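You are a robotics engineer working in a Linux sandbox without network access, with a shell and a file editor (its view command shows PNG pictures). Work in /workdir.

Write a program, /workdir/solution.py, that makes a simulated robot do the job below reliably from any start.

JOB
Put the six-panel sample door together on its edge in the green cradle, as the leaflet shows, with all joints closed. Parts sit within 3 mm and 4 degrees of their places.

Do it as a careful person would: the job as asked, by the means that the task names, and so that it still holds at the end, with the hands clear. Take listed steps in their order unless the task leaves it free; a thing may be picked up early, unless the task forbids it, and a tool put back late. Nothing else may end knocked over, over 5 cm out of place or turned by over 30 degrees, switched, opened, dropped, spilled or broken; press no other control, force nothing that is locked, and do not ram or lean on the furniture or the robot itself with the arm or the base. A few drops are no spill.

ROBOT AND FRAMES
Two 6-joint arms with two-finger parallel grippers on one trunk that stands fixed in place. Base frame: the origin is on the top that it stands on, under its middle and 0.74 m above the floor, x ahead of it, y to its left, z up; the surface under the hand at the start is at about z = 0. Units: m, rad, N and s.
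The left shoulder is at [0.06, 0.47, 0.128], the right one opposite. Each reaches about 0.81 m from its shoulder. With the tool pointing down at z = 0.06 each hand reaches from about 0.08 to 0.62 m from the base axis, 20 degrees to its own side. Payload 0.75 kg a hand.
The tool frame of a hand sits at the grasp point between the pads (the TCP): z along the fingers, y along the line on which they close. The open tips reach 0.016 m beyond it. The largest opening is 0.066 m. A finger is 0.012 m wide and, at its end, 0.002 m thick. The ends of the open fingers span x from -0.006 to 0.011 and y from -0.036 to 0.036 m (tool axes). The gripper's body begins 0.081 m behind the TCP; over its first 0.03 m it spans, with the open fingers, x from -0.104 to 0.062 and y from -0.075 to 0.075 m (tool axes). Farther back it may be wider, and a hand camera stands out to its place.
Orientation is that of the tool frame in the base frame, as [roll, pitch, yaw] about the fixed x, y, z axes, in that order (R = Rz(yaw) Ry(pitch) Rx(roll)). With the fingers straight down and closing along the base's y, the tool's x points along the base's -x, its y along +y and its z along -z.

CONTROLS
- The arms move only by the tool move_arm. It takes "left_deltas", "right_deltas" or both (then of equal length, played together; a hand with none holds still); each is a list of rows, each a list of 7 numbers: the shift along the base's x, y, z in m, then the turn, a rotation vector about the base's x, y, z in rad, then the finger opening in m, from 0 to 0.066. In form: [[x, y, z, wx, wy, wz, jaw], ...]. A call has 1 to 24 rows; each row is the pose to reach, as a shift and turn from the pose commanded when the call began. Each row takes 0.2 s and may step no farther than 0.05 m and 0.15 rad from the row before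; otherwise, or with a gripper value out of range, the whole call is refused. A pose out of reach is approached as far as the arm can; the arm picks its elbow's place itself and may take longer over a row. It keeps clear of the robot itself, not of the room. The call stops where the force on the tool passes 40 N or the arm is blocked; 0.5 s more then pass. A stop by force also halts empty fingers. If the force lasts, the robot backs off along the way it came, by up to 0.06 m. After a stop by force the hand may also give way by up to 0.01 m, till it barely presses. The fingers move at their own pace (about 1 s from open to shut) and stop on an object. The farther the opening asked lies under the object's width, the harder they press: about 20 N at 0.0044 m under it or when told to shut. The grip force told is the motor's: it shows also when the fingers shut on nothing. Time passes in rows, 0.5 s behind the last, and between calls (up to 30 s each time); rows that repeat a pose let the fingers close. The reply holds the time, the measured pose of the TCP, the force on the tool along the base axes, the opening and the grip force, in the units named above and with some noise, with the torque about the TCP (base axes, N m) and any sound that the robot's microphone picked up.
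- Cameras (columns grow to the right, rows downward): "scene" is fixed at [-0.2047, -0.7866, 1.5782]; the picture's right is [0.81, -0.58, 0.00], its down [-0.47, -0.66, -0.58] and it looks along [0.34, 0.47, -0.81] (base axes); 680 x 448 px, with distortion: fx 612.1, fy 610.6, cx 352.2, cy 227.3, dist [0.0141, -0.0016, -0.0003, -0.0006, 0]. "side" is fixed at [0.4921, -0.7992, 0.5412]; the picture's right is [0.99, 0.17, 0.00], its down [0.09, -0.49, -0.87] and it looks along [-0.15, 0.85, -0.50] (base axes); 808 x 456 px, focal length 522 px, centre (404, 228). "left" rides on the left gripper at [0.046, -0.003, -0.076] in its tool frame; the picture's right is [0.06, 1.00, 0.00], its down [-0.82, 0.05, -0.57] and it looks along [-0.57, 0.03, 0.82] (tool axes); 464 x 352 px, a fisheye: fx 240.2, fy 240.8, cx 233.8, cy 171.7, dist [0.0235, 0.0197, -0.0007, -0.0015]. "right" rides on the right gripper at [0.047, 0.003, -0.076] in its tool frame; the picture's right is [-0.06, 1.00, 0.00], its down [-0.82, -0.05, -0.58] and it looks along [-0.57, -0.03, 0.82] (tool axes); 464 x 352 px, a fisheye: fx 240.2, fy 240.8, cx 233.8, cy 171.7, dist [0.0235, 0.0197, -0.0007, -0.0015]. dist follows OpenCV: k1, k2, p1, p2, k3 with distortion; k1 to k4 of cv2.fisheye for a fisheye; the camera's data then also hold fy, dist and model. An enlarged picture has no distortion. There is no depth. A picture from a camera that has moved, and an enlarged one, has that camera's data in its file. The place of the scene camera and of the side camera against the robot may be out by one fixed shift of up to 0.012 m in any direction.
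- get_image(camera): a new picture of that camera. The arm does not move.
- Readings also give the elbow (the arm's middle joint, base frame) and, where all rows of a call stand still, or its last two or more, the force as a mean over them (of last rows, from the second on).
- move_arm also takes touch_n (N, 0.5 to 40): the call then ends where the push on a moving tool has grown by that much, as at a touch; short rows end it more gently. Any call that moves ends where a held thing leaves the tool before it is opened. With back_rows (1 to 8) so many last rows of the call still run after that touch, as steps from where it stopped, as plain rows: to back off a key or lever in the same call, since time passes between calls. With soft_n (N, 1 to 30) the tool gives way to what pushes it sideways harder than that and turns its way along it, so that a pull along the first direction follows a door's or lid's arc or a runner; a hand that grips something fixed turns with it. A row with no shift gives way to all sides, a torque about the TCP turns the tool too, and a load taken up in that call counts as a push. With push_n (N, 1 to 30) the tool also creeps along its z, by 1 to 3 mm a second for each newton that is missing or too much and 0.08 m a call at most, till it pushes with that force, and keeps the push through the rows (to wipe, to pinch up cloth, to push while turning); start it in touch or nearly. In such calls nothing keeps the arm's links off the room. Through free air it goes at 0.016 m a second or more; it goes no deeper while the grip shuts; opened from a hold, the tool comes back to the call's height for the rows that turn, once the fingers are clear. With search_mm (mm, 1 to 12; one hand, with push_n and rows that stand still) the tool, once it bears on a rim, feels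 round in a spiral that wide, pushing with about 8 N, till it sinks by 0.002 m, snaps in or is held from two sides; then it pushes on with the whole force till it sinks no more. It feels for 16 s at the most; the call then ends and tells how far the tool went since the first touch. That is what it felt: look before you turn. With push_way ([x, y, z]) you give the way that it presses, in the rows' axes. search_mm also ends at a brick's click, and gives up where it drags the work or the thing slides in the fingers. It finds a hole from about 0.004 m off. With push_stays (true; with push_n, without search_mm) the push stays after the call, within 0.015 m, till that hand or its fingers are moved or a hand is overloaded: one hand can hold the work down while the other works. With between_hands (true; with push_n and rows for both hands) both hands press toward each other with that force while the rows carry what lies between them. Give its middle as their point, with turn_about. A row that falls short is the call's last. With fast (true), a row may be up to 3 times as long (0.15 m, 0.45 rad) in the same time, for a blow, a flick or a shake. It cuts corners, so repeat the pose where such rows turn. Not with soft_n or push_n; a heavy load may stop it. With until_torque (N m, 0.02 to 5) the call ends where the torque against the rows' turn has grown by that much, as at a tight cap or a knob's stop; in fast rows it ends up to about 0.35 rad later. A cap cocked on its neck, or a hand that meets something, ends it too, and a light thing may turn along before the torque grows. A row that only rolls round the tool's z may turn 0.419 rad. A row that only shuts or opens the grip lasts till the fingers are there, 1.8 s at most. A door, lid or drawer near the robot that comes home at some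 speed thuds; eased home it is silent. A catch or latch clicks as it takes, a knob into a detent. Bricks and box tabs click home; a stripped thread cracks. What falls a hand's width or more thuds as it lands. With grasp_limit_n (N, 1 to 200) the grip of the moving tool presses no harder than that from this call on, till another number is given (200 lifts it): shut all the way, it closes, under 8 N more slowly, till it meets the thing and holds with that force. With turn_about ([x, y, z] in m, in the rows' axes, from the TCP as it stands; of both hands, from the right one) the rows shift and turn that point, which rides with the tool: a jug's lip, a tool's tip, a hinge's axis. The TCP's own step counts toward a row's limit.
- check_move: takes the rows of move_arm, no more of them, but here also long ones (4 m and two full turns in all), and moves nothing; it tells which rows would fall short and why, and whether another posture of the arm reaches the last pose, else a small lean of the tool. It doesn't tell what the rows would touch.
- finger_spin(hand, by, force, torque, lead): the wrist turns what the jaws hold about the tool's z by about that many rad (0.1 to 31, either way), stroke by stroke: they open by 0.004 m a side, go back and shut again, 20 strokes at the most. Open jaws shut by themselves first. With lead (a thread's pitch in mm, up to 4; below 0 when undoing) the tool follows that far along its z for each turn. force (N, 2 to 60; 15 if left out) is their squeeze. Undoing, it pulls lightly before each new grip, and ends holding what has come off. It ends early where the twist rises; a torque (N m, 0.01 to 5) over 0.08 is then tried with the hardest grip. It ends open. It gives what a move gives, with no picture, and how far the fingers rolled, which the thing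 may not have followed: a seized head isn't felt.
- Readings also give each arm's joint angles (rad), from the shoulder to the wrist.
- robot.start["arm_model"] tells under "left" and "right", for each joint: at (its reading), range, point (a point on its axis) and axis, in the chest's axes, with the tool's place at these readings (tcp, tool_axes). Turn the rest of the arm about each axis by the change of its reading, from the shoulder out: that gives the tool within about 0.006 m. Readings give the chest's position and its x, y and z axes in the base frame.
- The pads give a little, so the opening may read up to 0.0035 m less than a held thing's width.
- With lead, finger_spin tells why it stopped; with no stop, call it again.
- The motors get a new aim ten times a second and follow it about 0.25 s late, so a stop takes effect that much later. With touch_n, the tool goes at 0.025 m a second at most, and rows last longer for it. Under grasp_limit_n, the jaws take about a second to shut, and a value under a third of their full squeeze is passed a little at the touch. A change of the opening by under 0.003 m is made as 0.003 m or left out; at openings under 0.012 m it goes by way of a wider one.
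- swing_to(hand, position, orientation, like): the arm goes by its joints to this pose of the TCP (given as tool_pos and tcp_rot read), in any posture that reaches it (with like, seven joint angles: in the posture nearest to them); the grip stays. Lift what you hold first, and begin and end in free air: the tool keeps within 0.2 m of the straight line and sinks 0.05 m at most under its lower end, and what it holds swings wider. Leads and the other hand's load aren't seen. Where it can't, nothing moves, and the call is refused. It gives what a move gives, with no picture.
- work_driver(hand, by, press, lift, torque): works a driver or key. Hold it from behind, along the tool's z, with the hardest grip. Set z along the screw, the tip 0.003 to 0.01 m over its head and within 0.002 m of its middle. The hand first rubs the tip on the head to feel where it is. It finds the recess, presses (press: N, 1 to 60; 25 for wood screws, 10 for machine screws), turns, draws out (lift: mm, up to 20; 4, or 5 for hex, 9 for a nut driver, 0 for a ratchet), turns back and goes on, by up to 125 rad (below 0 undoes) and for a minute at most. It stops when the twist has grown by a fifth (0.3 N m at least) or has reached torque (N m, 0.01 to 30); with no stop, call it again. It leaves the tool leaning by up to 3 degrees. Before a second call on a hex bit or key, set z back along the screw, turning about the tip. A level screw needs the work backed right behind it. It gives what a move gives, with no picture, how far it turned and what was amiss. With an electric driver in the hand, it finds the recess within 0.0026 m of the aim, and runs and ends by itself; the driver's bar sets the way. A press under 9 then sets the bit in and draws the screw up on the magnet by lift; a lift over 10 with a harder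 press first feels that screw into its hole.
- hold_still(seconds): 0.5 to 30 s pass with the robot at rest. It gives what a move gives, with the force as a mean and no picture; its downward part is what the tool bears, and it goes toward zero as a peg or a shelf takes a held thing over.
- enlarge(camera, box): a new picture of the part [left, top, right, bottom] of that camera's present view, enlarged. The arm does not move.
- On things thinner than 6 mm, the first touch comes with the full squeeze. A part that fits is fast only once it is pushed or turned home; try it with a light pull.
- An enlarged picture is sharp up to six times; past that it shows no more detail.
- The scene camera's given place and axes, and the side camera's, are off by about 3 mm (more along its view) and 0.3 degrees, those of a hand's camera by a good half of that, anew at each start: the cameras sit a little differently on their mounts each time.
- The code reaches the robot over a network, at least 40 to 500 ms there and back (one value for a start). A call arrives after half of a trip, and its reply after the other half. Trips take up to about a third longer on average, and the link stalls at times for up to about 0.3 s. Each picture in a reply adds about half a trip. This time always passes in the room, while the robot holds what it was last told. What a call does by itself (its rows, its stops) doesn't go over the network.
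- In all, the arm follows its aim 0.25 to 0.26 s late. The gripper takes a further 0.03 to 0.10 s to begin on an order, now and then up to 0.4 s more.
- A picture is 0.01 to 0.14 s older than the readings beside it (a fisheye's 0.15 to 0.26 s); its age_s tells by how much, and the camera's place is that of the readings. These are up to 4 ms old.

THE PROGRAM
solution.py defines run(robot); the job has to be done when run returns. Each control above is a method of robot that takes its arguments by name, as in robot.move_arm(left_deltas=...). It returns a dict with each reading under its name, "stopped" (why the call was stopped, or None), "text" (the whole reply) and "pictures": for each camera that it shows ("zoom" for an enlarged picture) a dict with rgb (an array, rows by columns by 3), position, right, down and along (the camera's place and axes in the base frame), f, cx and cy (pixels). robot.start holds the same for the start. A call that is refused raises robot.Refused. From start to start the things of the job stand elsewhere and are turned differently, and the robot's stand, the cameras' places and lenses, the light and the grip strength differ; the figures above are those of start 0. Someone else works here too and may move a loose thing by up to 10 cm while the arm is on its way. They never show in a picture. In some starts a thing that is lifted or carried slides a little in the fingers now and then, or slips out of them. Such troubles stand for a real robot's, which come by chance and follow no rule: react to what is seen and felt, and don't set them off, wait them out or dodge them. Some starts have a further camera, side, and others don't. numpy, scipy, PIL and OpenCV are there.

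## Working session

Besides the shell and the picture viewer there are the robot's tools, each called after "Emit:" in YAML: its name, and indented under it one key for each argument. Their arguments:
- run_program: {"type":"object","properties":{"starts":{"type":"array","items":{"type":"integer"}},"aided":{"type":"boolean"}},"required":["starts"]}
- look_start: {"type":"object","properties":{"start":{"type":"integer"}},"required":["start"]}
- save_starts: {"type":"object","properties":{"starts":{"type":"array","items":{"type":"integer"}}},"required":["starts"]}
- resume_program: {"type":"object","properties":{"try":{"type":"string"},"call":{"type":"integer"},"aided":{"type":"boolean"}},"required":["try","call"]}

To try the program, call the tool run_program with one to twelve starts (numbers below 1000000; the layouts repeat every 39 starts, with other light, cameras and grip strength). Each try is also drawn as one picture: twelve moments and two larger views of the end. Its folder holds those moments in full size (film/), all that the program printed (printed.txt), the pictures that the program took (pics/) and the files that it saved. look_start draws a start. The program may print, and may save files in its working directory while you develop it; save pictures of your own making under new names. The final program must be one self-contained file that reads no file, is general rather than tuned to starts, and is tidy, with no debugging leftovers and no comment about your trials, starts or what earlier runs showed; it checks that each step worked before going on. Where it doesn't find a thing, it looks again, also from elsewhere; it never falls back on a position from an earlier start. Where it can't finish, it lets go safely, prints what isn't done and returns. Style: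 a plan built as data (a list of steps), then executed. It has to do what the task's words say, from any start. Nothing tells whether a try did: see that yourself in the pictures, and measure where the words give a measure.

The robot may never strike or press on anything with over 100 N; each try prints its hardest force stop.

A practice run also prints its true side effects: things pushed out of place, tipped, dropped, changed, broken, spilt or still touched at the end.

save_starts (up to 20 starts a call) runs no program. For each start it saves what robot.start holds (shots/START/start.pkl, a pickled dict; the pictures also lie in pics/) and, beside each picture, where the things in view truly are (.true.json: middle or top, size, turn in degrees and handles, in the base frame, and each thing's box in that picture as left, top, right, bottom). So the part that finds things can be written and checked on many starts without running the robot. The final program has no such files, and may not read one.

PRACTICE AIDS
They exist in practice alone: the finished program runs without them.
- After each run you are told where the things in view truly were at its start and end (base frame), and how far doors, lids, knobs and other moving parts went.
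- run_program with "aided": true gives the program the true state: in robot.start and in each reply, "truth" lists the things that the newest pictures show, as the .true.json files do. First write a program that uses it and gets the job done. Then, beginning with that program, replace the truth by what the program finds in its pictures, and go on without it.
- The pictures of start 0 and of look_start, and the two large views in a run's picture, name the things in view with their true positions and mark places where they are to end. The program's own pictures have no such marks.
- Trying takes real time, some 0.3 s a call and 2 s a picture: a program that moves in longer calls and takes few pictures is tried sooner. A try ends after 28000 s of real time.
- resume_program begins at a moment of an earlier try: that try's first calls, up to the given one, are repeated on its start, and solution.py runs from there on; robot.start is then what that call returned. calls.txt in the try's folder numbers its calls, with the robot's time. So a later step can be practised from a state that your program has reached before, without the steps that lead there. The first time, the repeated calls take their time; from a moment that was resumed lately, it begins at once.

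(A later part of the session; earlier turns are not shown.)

```bash
cd /workdir && cat src/50_arm.py src/60_space.py
```

```text
# ---------------------------------------------------------------- moving an arm

WIDE = 0.066
WHOLE_VIEW = (72, 10, 392, 260)


class Softness:
    """How far beyond its place a joint has to be aimed: by its sag to bear the weight, and by its play to move.

    Both follow from the load. A Kalman filter learns an offset of each sag, a factor of each play, and by
    how much the robot's commanded pose differs from the noted one (a shift, and a turn in the tool's axes).
    """
    STIFFNESS = np.array([43, 240, 240, 65, 115, 30])       # N m per rad
    FRICTION = np.array([4.5, 2.2, 3.5, 1.0, 2.1, 4.7]) * 1e-3
    PRIOR = np.r_[np.full(6, 1.5e-3), np.full(6, 0.12)]

    def __init__(self, chain):
        self.chain, self.learnt, self.cov = chain, np.zeros(12), np.diag(np.r_[self.PRIOR ** 2, np.zeros(6)])

    def at(self, angles, load):
        sag = self.chain.torques(angles, load) / self.STIFFNESS
        return sag + self.learnt[:6], (self.FRICTION + 0.5 * np.abs(sag)) * (1 + self.learnt[6:])

    def travel(self, far):
        kept = np.exp(-far / np.repeat([1.5, 30], 6))
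        self.learnt = self.learnt * kept
        kept = np.r_[kept, np.ones(6)]
        self.cov = self.cov * np.outer(kept, kept) + np.diag(np.r_[self.PRIOR, np.zeros(6)] ** 2 * (1 - kept ** 2))

    def doubt_command(self):
        self.cov[12:, 12:] += np.diag(spread(4, 0.8) ** 2)

    def learn(self, angles, load, aim, way):
        """Takes in where joints came to rest that were driven toward an aim in free air. Gives the command's error."""
        sag, play = self.at(angles, load)
        driven, tool = np.abs(way) == 1, self.chain.tool(angles)
        joints = np.linalg.inv(adjoint(pose(-tool[:3, 3])) @ self.chain.twists(angles))
        noise = (joints * spread(0.35, 0.08))[driven]
        gain = np.c_[np.eye(6), np.diag(way * play), -joints[:, :3], -joints[:, 3:] @ tool[:3, :3]][driven]
        miss = (aim - angles - sag - way * play)[driven]
        total = gain @ self.cov @ gain.T + noise @ noise.T + np.eye(len(miss)) * 0.7e-3 ** 2
        surprise = miss @ np.linalg.solve(total, miss)
        kalman = self.cov @ gain.T @ np.linalg.inv(total * max(1, surprise / 10))
        self.learnt, self.cov = self.learnt + kalman[:12] @ miss, self.cov - kalman @ gain @ self.cov
        return kalman[12:] @ miss


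class Arm:
    """Moves one arm by its readings, making up for sag and friction, and takes its camera's pictures."""

    def __init__(self, robot, belief, hand):
        self.robot, self.belief, self.hand, self.chain = robot, belief, hand, belief.chain[hand]
        self.softness = Softness(self.chain)
        self.command = self.guess_command()
        self.jaw = WIDE
        self.fisheye = {key: value for key, value in robot.start["pictures"][hand].items() if key != "rgb"}

    @property
    def load(self):
        held = self.belief.held_by(self.hand)
        return held.shape.weight if held else 0

    @property
    def angles(self):
        return self.belief.angles[self.hand]

    @property
    def tool(self):
        return self.belief.tool(self.hand)

    @property
    def opening(self):
        return self.belief.opening[self.hand]

    def guess_command(self):
        """At the start and after a stop the robot is told to stay where it is, which the readings show only roughly."""
        self.softness.doubt_command()
        return shifted(self.chain.tool(self.angles + self.softness.at(self.angles, self.load)[0]), -1.7 * MM * EZ)

    def call(self, control, **arguments):
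        try:
            return control(**arguments)
        except self.robot.Refused as refusal:
            raise Trouble(f"the robot refused: {refusal}") from refusal

    def send(self, aims):
        """Plays rows of commanded tool poses. Tells why the robot stopped, if it did."""
        for first in range(0, len(aims), 24):
            rows = [[*map(float, gap(aim, self.command)), float(self.jaw)] for aim in aims[first:first + 24]]
            reply = self.call(self.robot.move_arm, **{self.hand + "_deltas": rows})
            self.command = aims[first + len(rows) - 1]
            for hand in HANDS:
                self.belief.note_tool(hand, read_tool(reply, hand))
                self.belief.opening[hand] = reply[hand + "_gripper_width"]
            stopped = reply["stopped"] or ("out of reach" if "out of reach" in reply["text"] else "")
            if stopped:
                self.command = self.guess_command()
            self.check_loads(stopped)
            if stopped:
                self.chain.shunned.append(self.angles)
                return stopped
        return None

    def check_loads(self, stopped):
        for part in self.belief.things:
            if part.holder and (self.belief.opening[part.holder] < 3 * MM
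                                or part.holder == self.hand and "held thing" in stopped):
                self.belief.hand_to(part, None)
                raise Lost(part)

    def follow(self, path, pace=1.0, free=True):
        """Drives the readings through these joint angles. In free air it learns from where they end."""
        path = np.vstack([self.angles, path])
        self.softness.travel(np.linalg.norm(path[-1] - path[0]))
        sag, play = self.softness.at(path, self.load)
        way = np.sign(np.diff(path, axis=0)) * np.minimum(np.abs(path[1:] - path[0]) / 1e-3, 1)
        aims, relaxed = path + sag + np.vstack([way[:1], way]) * play, self.chain.solve(self.command)[0]
        if pace < 1:        # take up the play first, so that all joints start together
            rows = np.vstack([self.paced(np.array([relaxed, aims[0]]), 1), self.paced(aims, pace)])
        else:
            rows = self.paced(np.vstack([relaxed, aims[1:]]), pace)
        rows = np.vstack([rows, [aims[-1]] * 3, path[-1] + sag[-1]])    # at last the joints relax, or they would creep on
        stopped = self.send(self.chain.tool(rows))
        if free and not stopped:
            error = self.softness.learn(self.angles, self.load, aims[-1], way[-1])
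            self.command = shifted(self.command, error[:3]) @ pose(axes=turn(error[3:]))
        return stopped

    def paced(self, aims, pace):
        """Rows along a path of joint angles, with a gentle start and end."""
        fine = np.vstack([np.linspace(a, b, 6)[1:] for a, b in zip(aims, aims[1:])] + [aims[-1:]])
        fine = np.vstack([aims[:1], fine])
        tools = self.chain.tool(fine)
        turns = Rotation.from_matrix(tools[1:, :3, :3] @ tools[:-1, :3, :3].transpose(0, 2, 1)).magnitude()
        steps = np.max([np.linalg.norm(np.diff(tools[:, :3, 3], axis=0), axis=1) / 0.042, turns / 0.135,
                        np.abs(np.diff(fine, axis=0)).max(1) / 0.18], axis=0)
        along = np.r_[0, np.cumsum(steps / pace + 1e-9)]
        count = int(np.ceil(along[-1] + 0.6))
        speed = np.ones(count)
        speed[[0, -1]] = 0.7
        marks = np.cumsum(speed) / speed.sum() * along[-1]
        return np.array([np.interp(marks, along, column) for column in fine.T]).T

    def line(self, goal):
        """The readings along a straight line to a true pose of the tool."""
        start = self.tool
        way = gap(goal, start)
        count = 1 + int(max(np.linalg.norm(way[:3]) / 0.008, np.linalg.norm(way[3:]) / 0.05))
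        return self.belief.solve(self.hand, np.array([moved(start, way * (i + 1) / count) for i in range(count)]))[0]

    def slide(self, goal, pace=0.4, free=True):
        return self.follow(self.line(goal), pace, free)

    def settle(self, goal, within, focus=np.eye(4), tries=3):
        """Brings a frame that rides with the tool to within these shifts and turns (base axes) of its goal."""
        for attempt in range(tries + 1):
            miss = gap(goal @ focus, self.tool @ focus) / within
            size = np.linalg.norm(miss)
            if size < 1 or attempt == tries:
                return size
            twists = self.chain.twists(self.angles + self.belief.error(self.hand, Belief.OFFSETS))
            gain = adjoint(pose(-(self.tool @ focus)[:3, 3])) @ twists / within[:, None]
            reluctance = np.diag(self.softness.at(self.angles, self.load)[1] / 1e-4 / size)        # sticky joints are moved least
            step = np.linalg.solve(gain.T @ gain + reluctance ** 2, gain.T @ miss)
            if self.follow([self.angles + step]):
                return np.inf

    def set_jaw(self, opening):
        self.jaw = float(np.clip(opening, 0, WIDE))
        return self.send([self.command])

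    def picture(self, points=None):
        """A picture of the whole view, or enlarged on some points in the base frame."""
        box = WHOLE_VIEW
        if points is not None:
            pixels = lens_pixels(self.fisheye, carry(inverse(self.belief.camera(self.hand)), points))
            middle = np.clip((pixels.min(0) + pixels.max(0)) / 2, 40, [424, 312])
            half = np.clip(np.ptp(pixels, axis=0).max() / 2 + 8, 38, 150)
            box = np.clip(np.r_[middle - half, middle + half], 0, [464, 352] * 2)
        reply = self.call(self.robot.enlarge, camera=self.hand, box=[int(edge) for edge in box])
        return Picture(self.hand, reply["pictures"]["zoom"])


# ---------------------------------------------------------------- free space, routes and viewpoints

def other(hand):
    return HANDS[1 - HANDS.index(hand)]


def surroundings(belief, things):
    """The boxes of what stands on the table: walls, the robot's post and feet, and these things."""
    feet = [FOOT.at(pose(chain.shoulder)) for chain in belief.chain.values()]
    return Boxes.join([WALLS.at(pose(belief.corner)), POST, *feet]
                      + [thing.shape.boxes.at(belief.frame(thing)) for thing in things])


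class Space:
    """What one arm has to keep clear of."""

    def __init__(self, belief, hand, without=(), also=(), other_arm=True):
        self.belief, self.hand = belief, hand
        things = [thing for thing in belief.things
                  if thing not in without and thing.holder != hand and (other_arm or not thing.holder)]
        self.boxes = Boxes.join([SLAB, surroundings(belief, things), *also])
        if other_arm:
            self.avoid(other(hand), [belief.angles[other(hand)]])

    def body(self, hand, angles, opening, load=None):
        """An arm's boxes at some readings; the load's boxes are given in the tool's axes."""
        upper, fore, tool = self.belief.links(hand, angles)
        gripper = hand_boxes(opening) if load is None else Boxes.join([hand_boxes(opening), load])
        return Boxes.join([UPPER_ARM.boxes.at(upper), FOREARM.boxes.at(fore), gripper.at(tool)])

    def avoid(self, hand, postures):
        """Keeps clear of the other arm in these postures too."""
        bodies = [self.body(hand, angles, self.belief.opening[hand]) for angles in postures]
        self.boxes = Boxes.join([self.boxes] + bodies)

    def clearance(self, angles, opening, load=None):
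        return self.body(self.hand, angles, opening, load).clearance(self.boxes)

    def present(self, angles):
        """The clearance with the jaws and the load as they are now."""
        held = self.belief.held_by(self.hand)
        return self.clearance(angles, self.belief.opening[self.hand], held and held.shape.boxes.at(held.frame))

    def stopovers(self, ends):
        """Postures that a route may lead through: above its ends, drawn back from them, and at random."""
        belief, random = self.belief, self.belief.random
        inward = belief.chain[self.hand].shoulder * [1, 1, 0]
        tools = [shifted(tool, up * EZ + back * unit(inward - tool[:3, 3] * [1, 1, 0]) - out * tool[:3, 2])
                 for tool in belief.tool(self.hand, ends)
                 for up, back, out in itertools.product((0, 0.05, 0.11, 0.19), (0, 0.1), (0, 0.06))][1:]
        angles, strain = belief.solve(self.hand, np.array(tools))
        share = random.random((120, 6))
        scattered = share * ends[0] + (1 - share) * ends[1] + random.normal(0, 0.3, (120, 6)) - [0, 0.2, 0, 0, 0, 0]
        angles = np.vstack([angles[np.isfinite(strain)], scattered])
        return angles[np.isfinite(belief.solve(self.hand, belief.tool(self.hand, angles))[1]) & (angles[:, 4] > 0.25)]

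    def route(self, goal, margin=0.025):
        """Corners of a free way through joint space, from a road map whose edges are checked as needed."""
        ends = np.array([self.belief.angles[self.hand], goal])
        allowed = self.present(ends) - 1.5 * MM
        nodes = self.stopovers(ends)
        nodes = np.vstack([ends, nodes[self.present(nodes) > np.minimum(margin, allowed.max() + 0.01)]])
        lengths = np.linalg.norm((nodes[:, None] - nodes) * [1, 1, 1, 0.5, 0.6, 0.4], axis=2) + 0.2
        if self.belief.held_by(self.hand):      # a load is carried low
            heights = self.belief.tool(self.hand, nodes)[:, 2, 3]
            lengths *= 1 + 5 * (heights[:, None] + heights)
        checked = set()
        for _ in range(400):
            far, before = dijkstra(lengths, indices=0, return_predecessors=True)
            if not np.isfinite(far[1]):
                break
            way = [1]
            while way[0]:
                way.insert(0, before[way[0]])
            for a, b in set(zip(way, way[1:])) - checked:
                path = np.linspace(nodes[a], nodes[b], 3 + int(np.abs(nodes[a] - nodes[b]).max() / 0.035))
                need = (allowed + 0.04 * np.linalg.norm(path[:, None] - ends, axis=2)).min(1)
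                if (self.present(path) < np.minimum(margin, need)).any():
                    lengths[a, b] = lengths[b, a] = np.inf
                    break
                checked.add((a, b))
            else:
                return nodes[way[1:]]
        if margin > 0.015:
            return self.route(goal, 0.012)
        raise NoWay(f"the {self.hand} arm has no free way")

    def viewpoints(self, points, way, within=25, far=(0.17, 0.30)):
        """Postures, the best first, in which the camera sees these points, looking about this way."""
        belief, random, count = self.belief, self.belief.random, 1500
        aside = random.normal(0, within * DEG, (count, 3))
        along = unit(unit(np.asarray(way, float)) + aside)
        distance = random.uniform(*far, count)
        side = unit(np.cross(along, random.normal(size=(count, 3))))
        axes = np.stack([np.cross(side, along), side, along], axis=2) @ turn(12 * DEG * EY)
        eyes = points.mean(0) - distance[:, None] * along
        tools = poses(eyes - axes @ belief.lens(self.hand)[:3, 3], axes)
        angles, cost = belief.solve(self.hand, tools)
        cost += 0.5 * (aside ** 2).sum(1) / (within * DEG) ** 2 + 10 * distance
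        cost += 0.4 * np.linalg.norm(angles - belief.angles[self.hand], axis=1)
        rays = (points - eyes[:, None]) @ axes
        pitch = np.arctan2(-rays[..., 0], rays[..., 2]) / DEG      # between the picture's top and the fingertips
        cost += 0.5 * np.maximum(np.abs(pitch - 11) - 13, 0).mean(1)
        best = np.argsort(cost)[:min(200, np.isfinite(cost).sum())]
        best = best[self.present(angles[best]) > 0.028][:25] if len(best) else best
        bodies = [(thing.shape, belief.frame(thing)) for thing in belief.things]
        bodies += belief.robot_bodies(other(self.hand), False)
        for index in best:
            depth = cast_scene(bodies, eyes[index], points - eyes[index])[0]
            cost[index] += 6 * np.mean((1 - depth) * distance[index] > 0.025)
        return angles[best[np.argsort(cost[best])]]
```

```bash
cd /workdir && cat src/70_search.py
```

```text
# ---------------------------------------------------------------- finding things on the table

CELL = 3 * MM       # of maps of the table
COARSE = 4          # pixels
MAP_X, MAP_Y = np.arange(-0.03, 0.86, CELL), np.arange(-0.70, 0.70, CELL)
HALF_TURNS = [np.eye(4), spin(EZ, 180), spin(EX, 180), spin(EY, 180)]
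ALIKE = {"stile": HALF_TURNS[:2], "end rail": HALF_TURNS[::2]}      # turns that change nothing; all four if not listed
FLAT, UPRIGHT = [spin(EX, -90)], [np.eye(4)]
RESTING = {"stile": FLAT + UPRIGHT + [spin(EX, 180)], "rail": FLAT + [spin(EY, 90), spin(EY, -90)],
           "muntin": UPRIGHT + FLAT, "panel": FLAT + UPRIGHT}       # the first is how they are laid out
LYING = {"stile": spread((3, 0.1, 3), (0.1, 4, 0.1)), "rail": spread((3, 0.1, 3), (0.1, 4, 0.1)),
         "muntin": spread((3, 3, 0.1), (0.1, 0.1, 4))}      # how well a map tells their poses then, in their own axes
FILLINGS = sorted(set(itertools.permutations(["small panel", "large panel", "large panel"])))       # of a rest
IN_SLOTS = [pose([0, slot * MM, 0.042]) for slot in SLOTS]


def family(kind):
    return kind.split()[-1]


def alike(kind):
    return ALIKE.get(kind, HALF_TURNS)


class View:
    """A picture kept with the readings that go with it, and what its colours suggest."""

    def __init__(self, belief, picture):
        self.picture, self.angles, self.opening = picture, dict(belief.angles), dict(belief.opening)
        logs = np.log(cv2.resize(picture.rgb, None, fx=0.5, fy=0.5, interpolation=cv2.INTER_AREA))
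        self.lit = (logs.max(2) > np.log(62)).astype(np.float32)
        grey = (self.lit > 0) & (np.abs(logs[..., 0] - logs[..., 2]) < 0.35) & (logs[..., 1] < logs[..., ::2].mean(2))
        red, green, blue = np.moveaxis(logs - np.median(logs[grey] if grey.any() else logs[0], axis=0), 2, 0)
        glare = ramp(logs[..., 0], np.log(200), np.log(225))        # washes the red out first
        wood = ramp(red - blue + 0.1 * glare, 0.22, 0.36) * ramp(red - green + 0.2 * glare, 0.03, 0.1)
        reddish = ramp((red - green) / np.maximum(red - blue, 0.1), 0.43, 0.51)
        self.signs = {"wood": wood, OAK: wood * (1 - reddish), WALNUT: wood * reddish,
                      "green": ramp(green - (red + blue) / 2, 0.13, 0.22),
                      "paper": ramp(red + 2 * (red - blue), 0.1, 0.4) * ramp(blue, -0.05, 0.05),
                      "wall": np.clip(green - (red + blue) / 2, 0, 0.1)}

    def recall(self, belief):
        """Sets a belief's arms to where they were when the picture was taken."""
        belief.set_arms(self.angles, self.opening)
        return belief

    def expected(self, belief):
        """The camera's pose, and coarse pictures of the depth, the body and the material that it should see."""
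        then, picture = self.recall(belief.copy()), self.picture
        camera = then.camera(picture.hand)
        pixels = np.stack(np.meshgrid(*[np.arange(size // COARSE) for size in picture.size]), 2) * COARSE + 1.5
        rays = picture.rays(pixels.reshape(-1, 2)) @ camera[:3, :3].T
        hits = cast_scene(then.bodies(picture.hand), camera[:3, 3], rays)[:3]
        return camera, *(hit.reshape(pixels.shape[:2]).astype(np.float32) for hit in hits)


def ramp(value, low, high):
    return np.clip((value - low) / (high - low), 0, 1)


def map_cells(height):
    return np.stack(np.broadcast_arrays(MAP_X[:, None], MAP_Y, height), 2)


def resting_poses(random, kind, places):
    """Poses in which a part lies on the table at some places, any way up and turned at random."""
    ways = [(way @ turned)[:3, :3] for way in RESTING[family(kind)] for turned in HALF_TURNS]
    yaws = Rotation.from_rotvec(random.uniform(0, 2 * np.pi, (len(places), 1)) * EZ)
    axes = yaws.as_matrix() @ random.choice(ways, len(places))
    return poses(np.c_[places[:, :2], np.abs(axes[:, 2]) @ SHAPES[kind].high], axes)


def distinct(shape, frames, count):
    """The first few of some poses of a shape that do not look alike."""
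    chosen = []
    for frame in frames:
        if len(chosen) < count and all(shape.apart(frame @ turned, known) > 6 * MM
                                       for known in chosen for turned in HALF_TURNS):
            chosen.append(frame)
    return chosen


class Outlines:
    """Where some views show a sort of wood although the belief holds none there, and where they do not."""

    def __init__(self, belief, views, wood):
        self.belief, self.layers = belief, []
        for view in views:
            camera, depth, _, material = view.expected(belief)
            odds = cv2.resize((2 * view.signs[wood] - 1) * view.lit, depth.shape[::-1], interpolation=cv2.INTER_AREA)
            odds[np.isin(material, (PAPER, ROOM)) & (odds > 0)] *= 0.2      # the leaflet has pictures of wood
            odds[cv2.dilate(np.isin(material, (wood, ROBOT)).astype(np.uint8), np.ones((3, 3))) > 0] = 0
            self.layers.append((view.picture, camera, np.pad(depth, 1), np.pad(odds, 1)))

    def odds(self, points):
        """For each view its camera's place, and how much it speaks for the wood at these points, from -1 to 1."""
        for picture, camera, depth, odds in self.layers:
            local = carry(inverse(camera), points)
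            local[..., 2] = np.maximum(local[..., 2], 1e-4)
            cell = np.clip((picture.project(local) + 0.5) / COARSE + 1, 0, np.array(depth.shape[::-1]) - 1).astype(int)
            cell = cell[..., 1], cell[..., 0]
            yield camera[:3, 3], odds[cell] * (local[..., 2] < depth[cell] + 4 * MM)

    def occupancy(self, points):
        odds = np.array([odds for _, odds in self.odds(points)])
        return odds.sum(0) / (np.abs(odds).sum(0) + 0.5)

    def cover(self, shape, frames):
        """For each pose of a shape, the area that speaks for it less that against it, and both together."""
        points, facings = (vectors @ frames[:, :3, :3].transpose(0, 2, 1) for vectors in shape.skin)
        total = np.zeros((2, len(frames)))
        for eye, odds in self.odds(points + frames[:, None, :3, 3]):
            areas = odds * np.maximum((facings * unit(eye - frames[:, None, :3, 3])).sum(2), 0)
            total += areas.sum(1), np.abs(areas).sum(1)
        return total

    def spots(self):
        """Where there seems to be such wood, the largest spots first."""
        heights = np.array([0.008, 0.025, 0.05, 0.08])
        occupancy = np.array([self.occupancy(map_cells(height)) - height for height in heights])
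        wood = cv2.morphologyEx((occupancy.max(0) > 0.4).astype(np.uint8), cv2.MORPH_OPEN, np.ones((3, 3)))
        count, labels = cv2.connectedComponents(wood)
        worth, cells = np.maximum(occupancy.max(0), 0) ** 4, map_cells(heights[occupancy.argmax(0)])
        order = 1 + np.argsort(-np.bincount(labels.ravel(), worth.ravel(), count)[1:])
        return [np.average(cells[labels == label], 0, worth[labels == label]) for label in order[:6]]

    def likely_poses(self, kind, spot):
        """A few poses of a part near a spot that cover the wood best and go through nothing, from a random search."""
        shape, random, solid = SHAPES[kind], self.belief.random, surroundings(self.belief, self.belief.things)

        def merit(frames):
            sunk = -shape.boxes.at(frames).clearance(solid, 0.0)
            below = np.abs(frames[:, 2, :3]) @ shape.high - frames[:, 2, 3]
            return self.cover(shape, frames)[0] * (1 - ramp(sunk, 0.009, 0.025)) * (1 - ramp(below, 0.002, 0.02))

        places = spot + random.normal(0, 0.033, (6000, 3))
        places = random.choice(places[np.argsort(-self.occupancy(places))[:250]], 4000)
        frames = np.vstack([resting_poses(random, kind, places[:1500]), random_poses(random, places[1500:])])
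        merits = merit(frames)
        for keep, size in zip((120, 80, 60, 40, 30, 20, 20, 12, 12, 12), np.geomspace(0.01, 0.0012, 10)):
            steps = random.normal(0, size, (1200, 6)) * (random.random((1200, 6)) < 0.6)
            steps[:keep] = 0
            steps = poses(steps[:, :3], Rotation.from_rotvec(steps[:, 3:] / shape.levers).as_matrix())
            brood = frames[np.argsort(-merits)[:keep]] @ steps.reshape(-1, keep, 4, 4)
            merits = merit(brood.reshape(-1, 4, 4)).reshape(-1, keep)
            frames, merits = brood[merits.argmax(0), np.arange(keep)], merits.max(0)
        return distinct(shape, frames[np.argsort(-merits)], 3)


@dataclass
class Guess:
    kind: str
    frame: np.ndarray
    doubt: np.ndarray
    panels: tuple = ()      # in the slots of a rest

    def add_to(self, belief):
        thing = belief.add(self.kind, self.frame, self.doubt)
        for kind, slot in zip(self.panels, IN_SLOTS):
            belief.put(belief.add(kind, self.frame, np.zeros(6)), thing, slot, spread((1, 0.4, 0.3), (1.5, 0.3, 0.4)))
        return thing


class Search:
    """Finds what some views show and the belief does not hold yet."""

    def __init__(self, belief, views, missed=()):
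        self.belief, self.views, self.prior = belief, views, belief.cov.copy()
        self.earlier = set(belief.things)
        self.missed = list(missed)      # kinds and poses in which things may still be found

    def review(self):
        """Takes all views in anew, so that none counts twice, and forgets loose things that they do not bear out."""
        belief, known = self.belief, len(self.prior)
        angles, opening = dict(belief.angles), belief.opening
        belief.cov[:known, :known] = self.prior
        self.prior = belief.cov.copy()
        supports = [view.recall(belief).see(view.picture, set(belief.things) - self.earlier) for view in self.views]
        belief.set_arms(angles, opening)
        for thing in list(belief.things):
            shares = [support[thing] for support in supports if thing in support]
            if thing.is_loose and not thing.holder and shares and np.mean(shares) < 0.55:
                self.missed.append((thing.kind, thing.frame))
                self.forget(thing)

    def forget(self, thing):
        self.prior = without(self.prior, thing.rows)
        self.belief.remove(thing)

    def forget_all(self):
        for thing in [thing for thing in self.belief.things if thing.kind != "cradle" and not thing.holder]:
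            self.forget(thing)

    def chart(self, sign, height):
        """A map of how much the views show a sign at some height where no known body hides the spot."""
        cells = map_cells(height)
        total, weight = np.zeros((2, *cells.shape[:2]))
        for view in self.views:
            camera, _, body, _ = view.expected(self.belief)
            bare = cv2.resize(cv2.erode((body < 0).astype(np.float32), np.ones((3, 3))), view.lit.shape[::-1])
            local = carry(inverse(camera), cells)
            local[..., 2] = np.maximum(local[..., 2], 1e-4)
            where = np.clip(view.picture.project(local) / 2 - 0.25, -9, 999).astype(np.float32)
            worth = cv2.remap(bare * view.lit, where, None, cv2.INTER_LINEAR)
            worth *= (camera[2, 3] * 0.3 / ((cells - camera[:3, 3]) ** 2).sum(2)) ** 2
            total += worth * cv2.remap(view.signs[sign], where, None, cv2.INTER_LINEAR)
            weight += worth
        return (total / (weight + 0.01)).astype(np.float32), weight

    @staticmethod
    def match(chart, inside, around, yaws):
        """The best place for boxes inside which a map is high and around which it is low: (score, pose)."""
        reach = int(np.linalg.norm(np.abs(around.frames[:, :2, 3]) + around.half.max(1)[:, None], axis=1).max() / CELL) + 2
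        best = (-1.0, np.eye(4))
        for yaw in yaws:
            masks = np.zeros((2, 2 * reach + 1, 2 * reach + 1), np.uint8)
            for mask, boxes in zip(masks, (inside, around)):
                for frame, half in zip(boxes.frames, boxes.half):
                    corners = carry(spin(EZ, yaw) @ frame, block(*half))[:, 1::-1] / CELL + reach
                    cv2.fillConvexPoly(mask, cv2.convexHull(np.round(corners * 16).astype(np.int32)), 1, shift=4)
            masks[1][masks[0] > 0] = 0
            scores = cv2.filter2D(chart, -1, masks[0] / masks[0].sum() - masks[1] / masks[1].sum(),
                                  borderType=cv2.BORDER_CONSTANT)
            i, j = np.unravel_index(scores.argmax(), scores.shape)
            if scores[i, j] > best[0]:
                best = (scores[i, j], pose([MAP_X[i], MAP_Y[j], 0]) @ spin(EZ, yaw))
        return best

    def footprint(self, chart, kind, resting=np.eye(4), step=5):
        """The best match of a kind of thing that rests on the table this way up: (score, pose)."""
        shape = SHAPES[kind]
        resting = shifted(resting, -carry(resting, shape.corners)[:, 2].min() * EZ)
        boxes = shape.boxes.at(resting)
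        score, frame = self.match(chart, Boxes(boxes.frames, boxes.half + 2 * MM),
                                  Boxes(boxes.frames, boxes.half + 14 * MM), np.arange(0, 180, step))
        return score, frame @ resting

    @staticmethod
    def wipe(chart, kind, frame):
        corners = carry(frame, SHAPES[kind].corners + np.sign(SHAPES[kind].corners) * 5 * MM)
        cells = np.round((corners[:, 1::-1] - [MAP_Y[0], MAP_X[0]]) / CELL).astype(np.int32)
        cv2.fillConvexPoly(chart, cv2.convexHull(cells), 0)

    def best_views(self, point, count):
        def size(view):
            camera = view.recall(self.belief.copy()).camera(view.picture.hand)
            local = carry(inverse(camera), point)
            share = view.picture.project(local) / view.picture.size
            inside = local[2] > 0 and 0.03 < share.min() and share.max() < 0.97
            return inside * (1 if share[1] < 0.5 else 0.6) / np.linalg.norm(local)
        return sorted(self.views, key=size, reverse=True)[:count]

    def weigh(self, guess, views):
        """Fits a guess to the edges in some views. Gives how well they bear it out, and the guess as fitted."""
        trial = self.belief.copy()
        thing = guess.add_to(trial)
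        wanted = range(len(self.belief.things), len(trial.things))
        for view in views:
            fit = view.recall(trial).fit(view.picture, wanted)
            if fit and max(fit.support.values(), default=0) > 0.4:
                trial.take(fit)
        fits = [view.recall(trial).fit(view.picture, wanted) for view in views]
        doubt = np.sqrt(np.diag(trial.cov)[thing.rows])
        return sum(fit.merit for fit in fits if fit), replace(guess, frame=thing.frame, doubt=doubt)

    def add_best(self, weighed):
        merit, best = max(weighed, key=lambda pair: pair[0], default=(0, None))
        return best.add_to(self.belief) if merit > 0 else None

    def cradle(self):
        score, frame = self.footprint(self.chart("green", 0.012)[0], "cradle", step=3)
        if score > 0.2:
            if frame[1, 0] > 0:     # its x points to the right
                frame = frame @ spin(EZ, 180)
            self.belief.add("cradle", frame, spread((15, 15, 0.1), (0.03, 0.03, 4)))
        return score > 0.2

    def leaflet(self):
        chart = self.chart("paper", 0.007)[0]
        score, frame = self.match(chart, Boxes.around([block(208, (0, 10), 1)]),
                                  Boxes.around([block(225, (-14, 10), 1)]), np.arange(-150, -29, 2))
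        if score > 0.2:
            guess = Guess("leaflet", frame, spread((5, 4, 0.1), (0.1, 0.1, 1.5)))
            self.weigh(guess, self.best_views(frame[:3, 3], 6))[1].add_to(self.belief)

    def walls(self):
        chart, weight = self.chart("wall", 0.0)
        for axis, marks, low in ((0, MAP_X, 0.72), (1, MAP_Y, 0.56)):
            profile = (chart * weight).sum(1 - axis) / (weight.sum(1 - axis) + 1e-6)
            rise = np.convolve(profile, [1] * 4 + [0] + [-1] * 4, "same") / 4 * (marks > low)
            if rise.max() > 0.01:
                self.belief.corner[axis] = marks[rise.argmax()] - 3 * MM

    def rests(self):
        """Finds the panel rests and what stands in each of their slots."""
        chart = self.chart("wood", 0.011)[0]
        while self.belief.lacking(["rest"]):
            score, frame = self.footprint(chart, "rest")
            if score < 0.4:
                return
            self.wipe(chart, "rest", frame)
            views, doubt = self.best_views(frame[:3, 3], 4), spread((4, 4, 0.1), (0.1, 0.1, 3))
            fillings = [panels for panels in FILLINGS + [()]
                        if all(self.belief.count(kind) + panels.count(kind) <= STOCK[kind] for kind in panels)]
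            self.add_best(self.weigh(Guess("rest", frame @ spin(EZ, yaw), doubt, panels), views)
                          for yaw in (0, 90) for panels in fillings)

    def laid_out(self, name):
        """Finds the parts of a family that lie as they were laid out."""
        kinds = [kind for kind in PARTS if family(kind) == name]
        wanted, found = [kind for kind in kinds for _ in range(STOCK[kind] - self.belief.count(kind))], []
        chart = self.chart("wood", 0.011)[0]

        def matches(chart):
            return [self.footprint(chart, kind, RESTING[name][0], 2 if name == "stile" else 6) for kind in kinds]

        while len(found) < len(wanted):
            (score, place), kind = max(zip(matches(chart), kinds), key=lambda match: match[0][0])
            if score < 0.4:
                break
            near = np.hypot(MAP_X[:, None] - place[0, 3], MAP_Y - place[1, 3]) < SHAPES[kind].high.max() + 0.03
            views = self.best_views(place[:3, 3], 4)
            weighed = {kind: self.weigh(Guess(kind, frame, LYING[name]), views)
                       for kind, (_, frame) in zip(kinds, matches(chart * near))}
            self.wipe(chart, kind, place)
            merit, best = max(weighed.values(), key=lambda pair: pair[0])
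            if merit > 0:
                self.wipe(chart, best.kind, best.frame)
                found.append(weighed)
        order = max(itertools.permutations(wanted, len(found)),
                    key=lambda order: sum(weighed[kind][0] for weighed, kind in zip(found, order)))
        for weighed, kind in zip(found, order):
            weighed[kind][1].add_to(self.belief)

    def first_pass(self):
        """Finds the larger things one sort after another. Each makes the arms better known for the next."""
        self.forget_all()
        for find, *arguments in ([self.leaflet], [self.laid_out, "stile"], [self.laid_out, "rail"], [self.rests]):
            self.review()
            find(*arguments)
        self.review()
        self.walls()

    def second_pass(self):
        """Finds everything anew, on maps that are sharp now that the arms are known."""
        self.review()
        self.prior = self.belief.cov.copy()
        self.forget_all()
        self.leaflet()
        self.rests()
        for name in LYING:
            self.laid_out(name)
        self.review()

    def stray(self, wood, spot):
        """Finds a part near a spot, however it lies. Tells whether it did."""
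        views, weighed = self.best_views(spot, 5), []
        outlines = Outlines(self.belief, views, wood)
        kinds = [kind for kind in MADE_OF[wood] if self.belief.count(kind, lambda thing: not thing.is_loose) < STOCK[kind]]
        guesses = [(kind, frame @ spin(EX, roll)) for kind in kinds for frame in outlines.likely_poses(kind, spot)
                   for roll in (0, 90)[:1 + (family(kind) == "muntin")]]        # its outline is much the same either way
        standing = [(kind, rest.frame @ slot) for rest in self.belief.things if rest.kind == "rest"
                    for slot in IN_SLOTS for kind in MADE_OF[WALNUT]]
        guesses += [(kind, frame) for known, within in ((self.missed, 0.15), (standing, 0.05)) for kind, frame in known
                    if kind in kinds and np.linalg.norm(frame[:3, 3] - spot) < within]
        for kind, frame in guesses:
            doubt = np.r_[[2.5 * MM] * 3, np.minimum(3.5 * MM / SHAPES[kind].levers, 0.2)]
            merit, guess = self.weigh(Guess(kind, frame, doubt), views)
            net, total = outlines.cover(SHAPES[kind], guess.frame[None])[:, 0]
            if net > 0.3 * total + 1e-4:
                weighed.append((merit * net / total, guess))
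        if part := self.add_best(weighed):
            self.review()
        return part in self.belief.things

    def slid(self, kind, frame, pads):
        """The pose that fits the views best among those that a part can slide and swing to between two pads."""
        shape, random, count = SHAPES[kind], self.belief.random, 9000
        moves = random.normal(size=(count, 6)) * spread((25, 0, 25), (0, 35, 0)) * random.random((count, 1))
        frames = pads @ poses(moves[:, :3], Rotation.from_rotvec(moves[:, 3:]).as_matrix()) @ inverse(pads) @ frame
        frames = frames[(np.abs((np.linalg.inv(frames) @ pads)[:, :3, 3]) < shape.high + 6 * MM).all(1)]
        merits = Outlines(self.belief, self.views, shape.material[0]).cover(shape, frames)[0]
        doubt = np.r_[[3 * MM] * 3, np.minimum(4 * MM / shape.levers, 0.1)]
        return max([frame, *distinct(shape, frames[np.argsort(-merits)[:200]], 4)],
                   key=lambda frame: self.weigh(Guess(kind, frame, doubt), self.views)[0])
```

```bash
cd /workdir && cat src/80_plan.py src/85_steps.py
```

```text
# ---------------------------------------------------------------- grips and hand-overs

JAW_ROOM = 12 * MM                      # jaws open by this much more than a part is wide
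BACK = 0.045                            # a hand comes in and leaves along its axis by this much
HAND_OVER_COST = 4.0
GRIP = np.dtype([("frame", float, (4, 4)), ("width", float), ("cost", float)])

# Where a part may be held: its faces (half sizes, mm), how far from its middle, and the axes that jaws close along.
FACES = {"stile": ((200, 10, 16), 30, (1, 2)),
         "end rail": ((18, 10, 63), 50, (0, 1)), "middle rail": ((16, 10, 63), 50, (0, 1)),
         "long muntin": ((51.5, 10, 12), 40, (1, 2)), "short muntin": ((27.5, 10, 12), 40, (1, 2)),
         "large panel": ((40.5, 7, 14), 40, (1,)), "small panel": ((16.5, 7, 14), 40, (1,))}
RIMS = ((32, 11, 32.1), 24, (2,))        # a panel that lies flat can only be taken by its long edges


@functools.cache
def all_grips(kind, faces=None):
    """Poses of the tool in a part's axes. It costs to hold with little of the pads or far from the middle."""
    half, lever, axes = faces or FACES[kind]
    half, grips = np.array(half) * MM, []
    pad = np.array(list(itertools.product(np.linspace(-6, 6, 5), [0], np.linspace(-8, 8, 7)))) * MM
    for axis in axes:
        closing, first = np.eye(3)[axis], np.eye(3)[axis - 1]
        reach = np.minimum(half - 5 * MM, lever * MM) * (1 - closing)
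        spots = np.unique(list(itertools.product(*np.linspace(-reach, reach, 5).T)), axis=0)
        for angle, side in itertools.product(range(0, 360, 10), (1, -1)):
            approach = turn(closing * angle * DEG) @ first
            tool = np.c_[np.cross(side * closing, approach), side * closing, approach]
            bare = (np.abs(spots[:, None] + pad @ tool.T) > half).any(2).mean(1)
            costs = 4 * bare + (np.linalg.norm(spots, axis=1) / (lever * MM)) ** 2
            grips += [(pose(spot - tool @ PAD, tool), 2 * half[axis], cost) for spot, cost in zip(spots, costs)]
    grips = np.array(grips, GRIP).view(np.recarray)
    return grips[Boxes.join([PALM.boxes, LENS.boxes]).at(grips.frame).clearance(SHAPES[kind].boxes) > 10 * MM]


def present_grip(part):
    frame = inverse(part.frame)
    return np.array([(frame, 2 * part.shape.high[np.abs(frame[:3, 1]).argmax()], 0)], GRIP).view(np.recarray)


def is_tight(width):
    return width + JAW_ROOM > WIDE


def priced(grips, costs):
    """Those of the grips that are possible, with more costs added."""
    grips = grips.copy()
    grips.cost += costs
    return grips[np.isfinite(grips.cost)]


@dataclass(frozen=True)
class Leeway:
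    """What has to be left free: room around the hand (m), at the joints' ends (rad) and above the door (m)."""
    room: float
    joints: float
    above: float


PLANNED, AS_HELD = Leeway(3 * MM, 0.07, 0.03), Leeway(1.5 * MM, 0.0, 0.01)      # no grip comes out quite as planned


def tightness(clearance, least):
    return np.where(clearance > least, 2 * np.exp((least - np.maximum(clearance, least)) / (2.5 * MM)), np.inf)


def pairings(held, taken):
    """For each pair of grips the cost of handing over from one to the other and going on with that."""
    room = np.zeros((len(held), len(taken)))
    for (i, grip), width in itertools.product(enumerate(held), np.unique(taken.width)):
        chosen = taken.width == width
        room[i, chosen] = hand_boxes(width + JAW_ROOM).at(taken.frame[chosen]).clearance(
            hand_boxes(min(grip.width + JAW_ROOM, WIDE)).at(grip.frame), 0.02)
    return HAND_OVER_COST + tightness(room / 2, 3.5 * MM) + taken.cost


def levelled(shape, frame):
    """The nearest pose in which a shape lies square on the table."""
    axis = np.abs(frame[2, :3]).argmax()
    up = frame[:3, axis] * np.sign(frame[2, axis])
    return pose([*frame[:2, 3], shape.high[axis]], turn(unit(np.cross(up, EZ)) * np.arccos(min(up[2], 1))) @ frame[:3, :3])


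def drawn_back(tools, by=BACK):
    return tools @ pose(-by * EZ)


@dataclass
class Choice:
    """How to hold a part and, if it has to change hands, where and with which grip the other hand takes it."""
    cost: float
    hand: str = None
    grip: np.record = None
    meeting: np.ndarray = None
    next_grip: np.record = None


@dataclass
class Shove:
    """A push with the tips of shut fingers."""
    cost: float
    hand: str = None
    tool: np.ndarray = None     # where it begins, in the part's axes
    way: np.ndarray = None
    far: float = 0              # the part goes
    slack: float = 0            # the fingers go before they touch it


class Planner:
    """Finds the cheapest way to get a part to a goal that it enters from above, past some gates."""

    def __init__(self, belief, part, goal, gates, also=()):
        self.belief, self.part, self.goal, self.gates = belief, part, goal, gates
        self.space = {hand: Space(belief, hand, [part], also, other_arm=False) for hand in HANDS}
        self.onward = functools.cache(self.onward)

    def reach(self, hand, tools, widths, leeway=PLANNED):
        """The strain and the clearance of a hand at some poses, be it open or shut on the part."""
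        angles, strain = self.belief.solve(hand, tools, leeway.joints)
        clearance = np.full(len(tools), -1.0)
        for width in np.unique(widths):
            chosen = np.isfinite(strain) & (widths == width)
            if chosen.any():
                clearance[chosen] = np.min([self.space[hand].clearance(angles[chosen], opening)
                                            for opening in {width, width and min(width + JAW_ROOM, WIDE)}], axis=0)
        return strain, clearance

    def picks(self, hand, frame):
        """The grips with which a hand can take the part from this pose and lift it."""
        flat = family(self.part.kind) == "panel" and abs(frame[2, 1]) > 0.85
        grips = all_grips(self.part.kind, RIMS if flat else None)
        strain, clearance = self.reach(hand, frame @ grips.frame, grips.width)
        grips = priced(grips, np.where(clearance > 2.2 * MM, strain, np.inf))
        for up, back, least in ((6 * MM, 0, 2 * MM), (0, BACK, 6 * MM), (BACK, 0, 6 * MM)):
            strain, clearance = self.reach(hand, drawn_back(shifted(frame, up * EZ) @ grips.frame, back), grips.width)
            grips = priced(grips, 0.2 * strain + tightness(clearance, least))
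        return grips

    def easiest_pick(self, frame):
        """The best way to lift the part from this pose, whatever is to be done with it."""
        choices = [Choice(grip.cost, hand, grip) for hand in HANDS for grip in self.picks(hand, frame)]
        return min(choices, key=lambda choice: choice.cost, default=Choice(np.inf))

    def fits(self, hand, frames, widths, leeway=PLANNED):
        """For each grip the cost of fitting the part with it, and how high above its goal the hand must let go."""
        costs, let_go = np.zeros(len(frames)), np.full(len(frames), np.inf)
        going = np.flatnonzero(~is_tight(widths))
        entered = max(self.gates.min() - 0.014, 0)
        for rise in np.r_[self.gates.max() + leeway.above, np.linspace(entered, 0, 1 + int(np.ceil(entered / 0.004)))]:
            strain, clearance = self.reach(hand, shifted(self.goal, rise * EZ) @ frames[going], widths[going], leeway)
            if rise >= entered:
                costs[going] += 0.7 * strain + 0.5 * tightness(clearance, leeway.room)
            going = going[clearance > leeway.room]
            let_go[going] = rise
        return costs + let_go / 0.02 + (let_go / 0.025) ** 2, let_go

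    def best_fits(self, hand, grips, leeway=PLANNED):
        """For each grip the least cost of fitting the part, the half turn that gives it, and the height to let go at."""
        turns = np.array(alike(self.part.kind))
        costs, let_go = np.stack([self.fits(hand, turned @ grips.frame, grips.width, leeway) for turned in turns], 1)
        best = costs.argmin(0), np.arange(len(grips))
        return costs[best], turns[best[0]], let_go[best]

    def some(self, costs, count):
        """The indices of some low costs, not only of the lowest."""
        return np.argsort(costs - 0.6 * self.belief.random.gumbel(size=len(costs)))[:min(count, np.isfinite(costs).sum())]

    def onward(self, hand, hand_overs):
        """Grips of a hand, with the cost of fitting the part after so many hand-overs."""
        grips = all_grips(self.part.kind)
        if hand_overs:
            held, costs, _ = self.meetings(hand, grips, self.onward(other(hand), hand_overs - 1))
            return priced(held, costs.min((0, 2), initial=np.inf))
        grips = priced(grips, self.fits(hand, grips.frame, grips.width)[0])
        grips = grips[self.some(grips.cost, 24)]
        twins = [np.rec.fromarrays([turned @ grips.frame, grips.width, grips.cost], GRIP) for turned in alike(self.part.kind)]
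        return np.concatenate(twins).view(np.recarray)

    def meetings(self, giver, held, taken):
        """Some of the giver's grips, the cost of each hand-over to the others and of all after it, and the part's poses."""
        random = self.belief.random
        held = held[self.some(held.cost, 150)]
        pairs = pairings(held, taken)
        best = self.some(held.cost + pairs.min(1, initial=np.inf), 40)
        held, pairs = held[best], pairs[best]
        frames = random_poses(random, random.uniform([0.18, -0.08, 0.11], [0.38, 0.08, 0.33], (1500, 3)))
        frames = frames[self.part.shape.boxes.at(frames).clearance(self.space[giver].boxes) > 0.035]
        strains = []
        for hand, grips in ((giver, held), (other(giver), taken)):
            tools = frames[:, None] @ grips.frame
            strain = sum(self.belief.solve(hand, drawn_back(tools, back), PLANNED.joints)[1] for back in (0, BACK + 0.02))
            upward, height = np.maximum(tools[..., 2, 2] + 0.3, 0), tools[..., 2, 3] - 0.18
            palm = drawn_back(tools, 0.11)[..., 2, 3] - 0.075 * np.abs(tools[..., 2, 1])
            strains.append(np.where(palm > 0.07, 0.5 * strain + 2 * upward + 3 * height, np.inf).astype(np.float32))
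        return held, strains[0][:, :, None] + strains[1][:, None] + pairs.astype(np.float32), frames

    def can_meet(self, giver, meeting, held, taken):
        bodies = []
        for hand, grip in ((giver, held), (other(giver), taken)):
            angles = self.belief.solve(hand, np.array([meeting @ grip.frame, drawn_back(meeting @ grip.frame)]))[0]
            if self.space[hand].clearance(angles, grip.width + JAW_ROOM).min() < 0.025:
                return False
            bodies.append([self.space[hand].body(hand, at, grip.width + JAW_ROOM) for at in angles])
        return min(a.clearance(b)[0] for a, b in itertools.product(*bodies)) > 7 * MM

    def choose(self, hand, grips, best, leeway=PLANNED):
        """The best choice among these grips of a hand, if it beats the best so far."""
        if not len(grips):
            return best
        many = grips[self.some(grips.cost, 200)]
        costs = many.cost + self.best_fits(hand, many, leeway)[0]
        if costs.min() < best.cost:
            best = Choice(costs.min(), hand, many[costs.argmin()])
        for hand_overs in (1, 2):
            if best.cost < grips.cost.min() + (HAND_OVER_COST + 2) * hand_overs + 2:
                break
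            taken = self.onward(other(hand), hand_overs - 1)
            held, costs, frames = self.meetings(hand, grips, taken)
            costs += held.cost[:, None].astype(np.float32)
            for _ in range(60 if costs.size else 0):
                m, i, j = np.unravel_index(costs.argmin(), costs.shape)
                if costs[m, i, j] >= best.cost:
                    break
                if self.can_meet(hand, frames[m], held[i], taken[j]):
                    best = Choice(costs[m, i, j], hand, held[i], frames[m], taken[j])
                costs[m] = np.inf
        return best

    def pushes(self, hand, way, stops):
        """For each stop along a way that a shut hand can push the part to, the best push."""
        random, part, count = self.belief.random, self.part, 2400
        across, along = np.cross(EZ, way), way @ part.frame[:3, :3] + 1e-6
        aside = random.uniform(-0.8, 0.8, count) * (random.random(count) < 0.5)
        aside *= np.abs(across @ part.frame[:3, :3]) @ part.shape.high
        depths = part.shape.high / np.abs(along) + np.outer(aside, across @ part.frame[:3, :3] / along)     # of its faces
        gaps, leans = random.uniform(0.01, 0.03, count), random.normal(0, 0.45, (count, 3)) * [1, 1, 0]
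        tips = part.frame[:3, 3] + np.outer(aside, across) - np.outer(depths.min(1) + gaps, way)
        tips[:, 2] = np.maximum(tips[:, 2] - random.uniform(0, 0.008, count), 5 * MM)
        axes = Rotation.from_rotvec(leans) * Rotation.from_rotvec(random.uniform(0, 2 * np.pi, (count, 1)) * EZ)
        tools = poses(tips, axes.as_matrix() @ DOWNWARD) @ pose(-TIP)
        costs = 2 * (leans ** 2).sum(1) + 100 * gaps + 60 * (1 - np.abs(along[depths.argmin(1)])) + 1000 * np.abs(aside)
        costs += tightness(hand_boxes(0).at(tools).clearance(part.shape.boxes.at(part.frame)), 3 * MM)

        def effort(shifts, opening):
            strain, clearance = self.reach(hand, poses(shifts, np.eye(3)) @ tools,
                                           np.where(np.isfinite(costs), opening, np.nan), AS_HELD)
            return strain + tightness(clearance, 2 * MM)

        costs += effort([0 * EZ], 0)
        costs += effort([BACK * EZ], WIDE)
        for stop in stops:
            costs += effort(np.outer(gaps + stop - 0.008, way), 0) / len(stops)
            best = costs.argmin()
            if costs[best] == np.inf:
                return
            yield Shove(costs[best], hand, inverse(part.frame) @ tools[best], way, stop, gaps[best] - 0.008)

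    def shove(self, heading):
        """The best push over the table toward a spot where the part can be taken; it keeps its heading if it can."""
        part, best, stops = self.part, Shove(np.inf), np.arange(21) * 0.02
        around = surroundings(self.belief, [thing for thing in self.belief.things if thing is not part])
        for angle in range(0, 360, 15):
            way = turn(angle * DEG * EZ) @ unit(self.goal[:3, 0] * [1, 1, 0])
            frames = poses(np.outer(stops, way), np.eye(3)) @ part.frame
            room = np.minimum(part.shape.boxes.at(frames).clearance(around, 0.08),
                              np.minimum(frames[:, 0, 3] - 0.08, frames[:, 1, 3] + 0.55))       # the table's edges
            free = np.cumprod(room[1:] > min(room[0], 8 * MM) - 1.5 * MM - 0.02 * stops[1:]).sum()
            pushes = [push for hand in HANDS if free for push in self.pushes(hand, way, stops[1:1 + min(free, 6)])]
            for end in range(free, 0, -2) if pushes else ():
                push = min((push for push in pushes if push.far <= stops[end]), key=lambda push: push.cost - 150 * push.far)
                ease = min(self.easiest_pick(levelled(part.shape, frames[end])).cost, 25)
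                reach = min(np.linalg.norm(chain.shoulder - frames[end, :3, 3]) for chain in self.belief.chain.values())
                cost = (0.3 * push.cost + ease - 60 * room[end] + 15 * abs(reach - 0.42) + 25 * stops[end] - 15 * push.far
                        - 5 * way @ heading + 0.5 * self.belief.random.normal())
                if cost < best.cost:
                    best = replace(push, cost=cost)
        return best


# ---------------------------------------------------------------- the leaflet's steps

@dataclass
class Gate:
    """Where a part may catch on its way down into the door."""
    height: float           # above its place
    play: np.ndarray        # how far out of line it may be there, along the door and through it
    lead: int = 0           # which end goes past it first, if it is too tight for both at once: -1 left, 1 right


@dataclass
class Step:
    name: str
    kind: str
    place: np.ndarray       # in the cradle's axes
    gates: list             # from the top down
    mates: tuple            # the steps whose parts guide it in
    makes_room: bool = False        # first moves away what the door would hem in


def leaflet_steps():
    steps = []

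    def add(name, kind, x, z, gates, mates=(), turned=np.eye(4)):
        gates = [Gate(gate[0] * MM, np.array(gate[1:3]) * MM, *gate[3:]) for gate in gates]
        steps.append(Step(name, kind, pose([x * MM, 0, z * MM]) @ turned, gates, tuple(mates)))

    rails = {"left end rail": -END_RAIL_X, "left middle rail": -MIDDLE_RAIL_X,
             "right middle rail": MIDDLE_RAIL_X, "right end rail": END_RAIL_X}
    bays = list(zip(("left", "middle", "right"), (-BAY_X, 0, BAY_X), itertools.pairwise(rails)))
    tenon, end_tenon = [(20, 4, 2), (13, 2, 3)], [(20, 2.2, 2), (13, 2, 3)]

    add("bottom stile", "stile", 0, 28, [(21, 5, 2.8), (18, 3, 4)])
    for name, x in rails.items():
        kind = name.split(maxsplit=1)[1]
        add(name, kind, x, 107, end_tenon if kind == "end rail" else tenon, ["bottom stile"], spin(EZ, 180 * (x > 0)))
    for bay, x, mates in bays:
        add(f"lower {bay} panel", "large panel" if x else "small panel", x, 69.5,
            [(152.5, 3, 2.5), (132.5, 2.5, 1.4)], mates)
    for bay, x, mates in bays:
        add(f"{bay} muntin", "long muntin" if x else "short muntin", x, 107,
            [(88, 3.5, 2.5), (75, 2, 3, -1 if x < 0 else 1), (68.3, 2.5, 2)], mates)
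    for bay, x, mates in bays:
        add(f"upper {bay} panel", "large panel" if x else "small panel", x, 144.5,
            [(77.5, 3, 2.5), (57.5, 2.5, 1.4)], mates)
    add("top stile", "stile", 0, 186, end_tenon, rails, spin(EX, 180))
    steps[1].makes_room = True      # before anything stands high
    return steps


PLAN = leaflet_steps()
```

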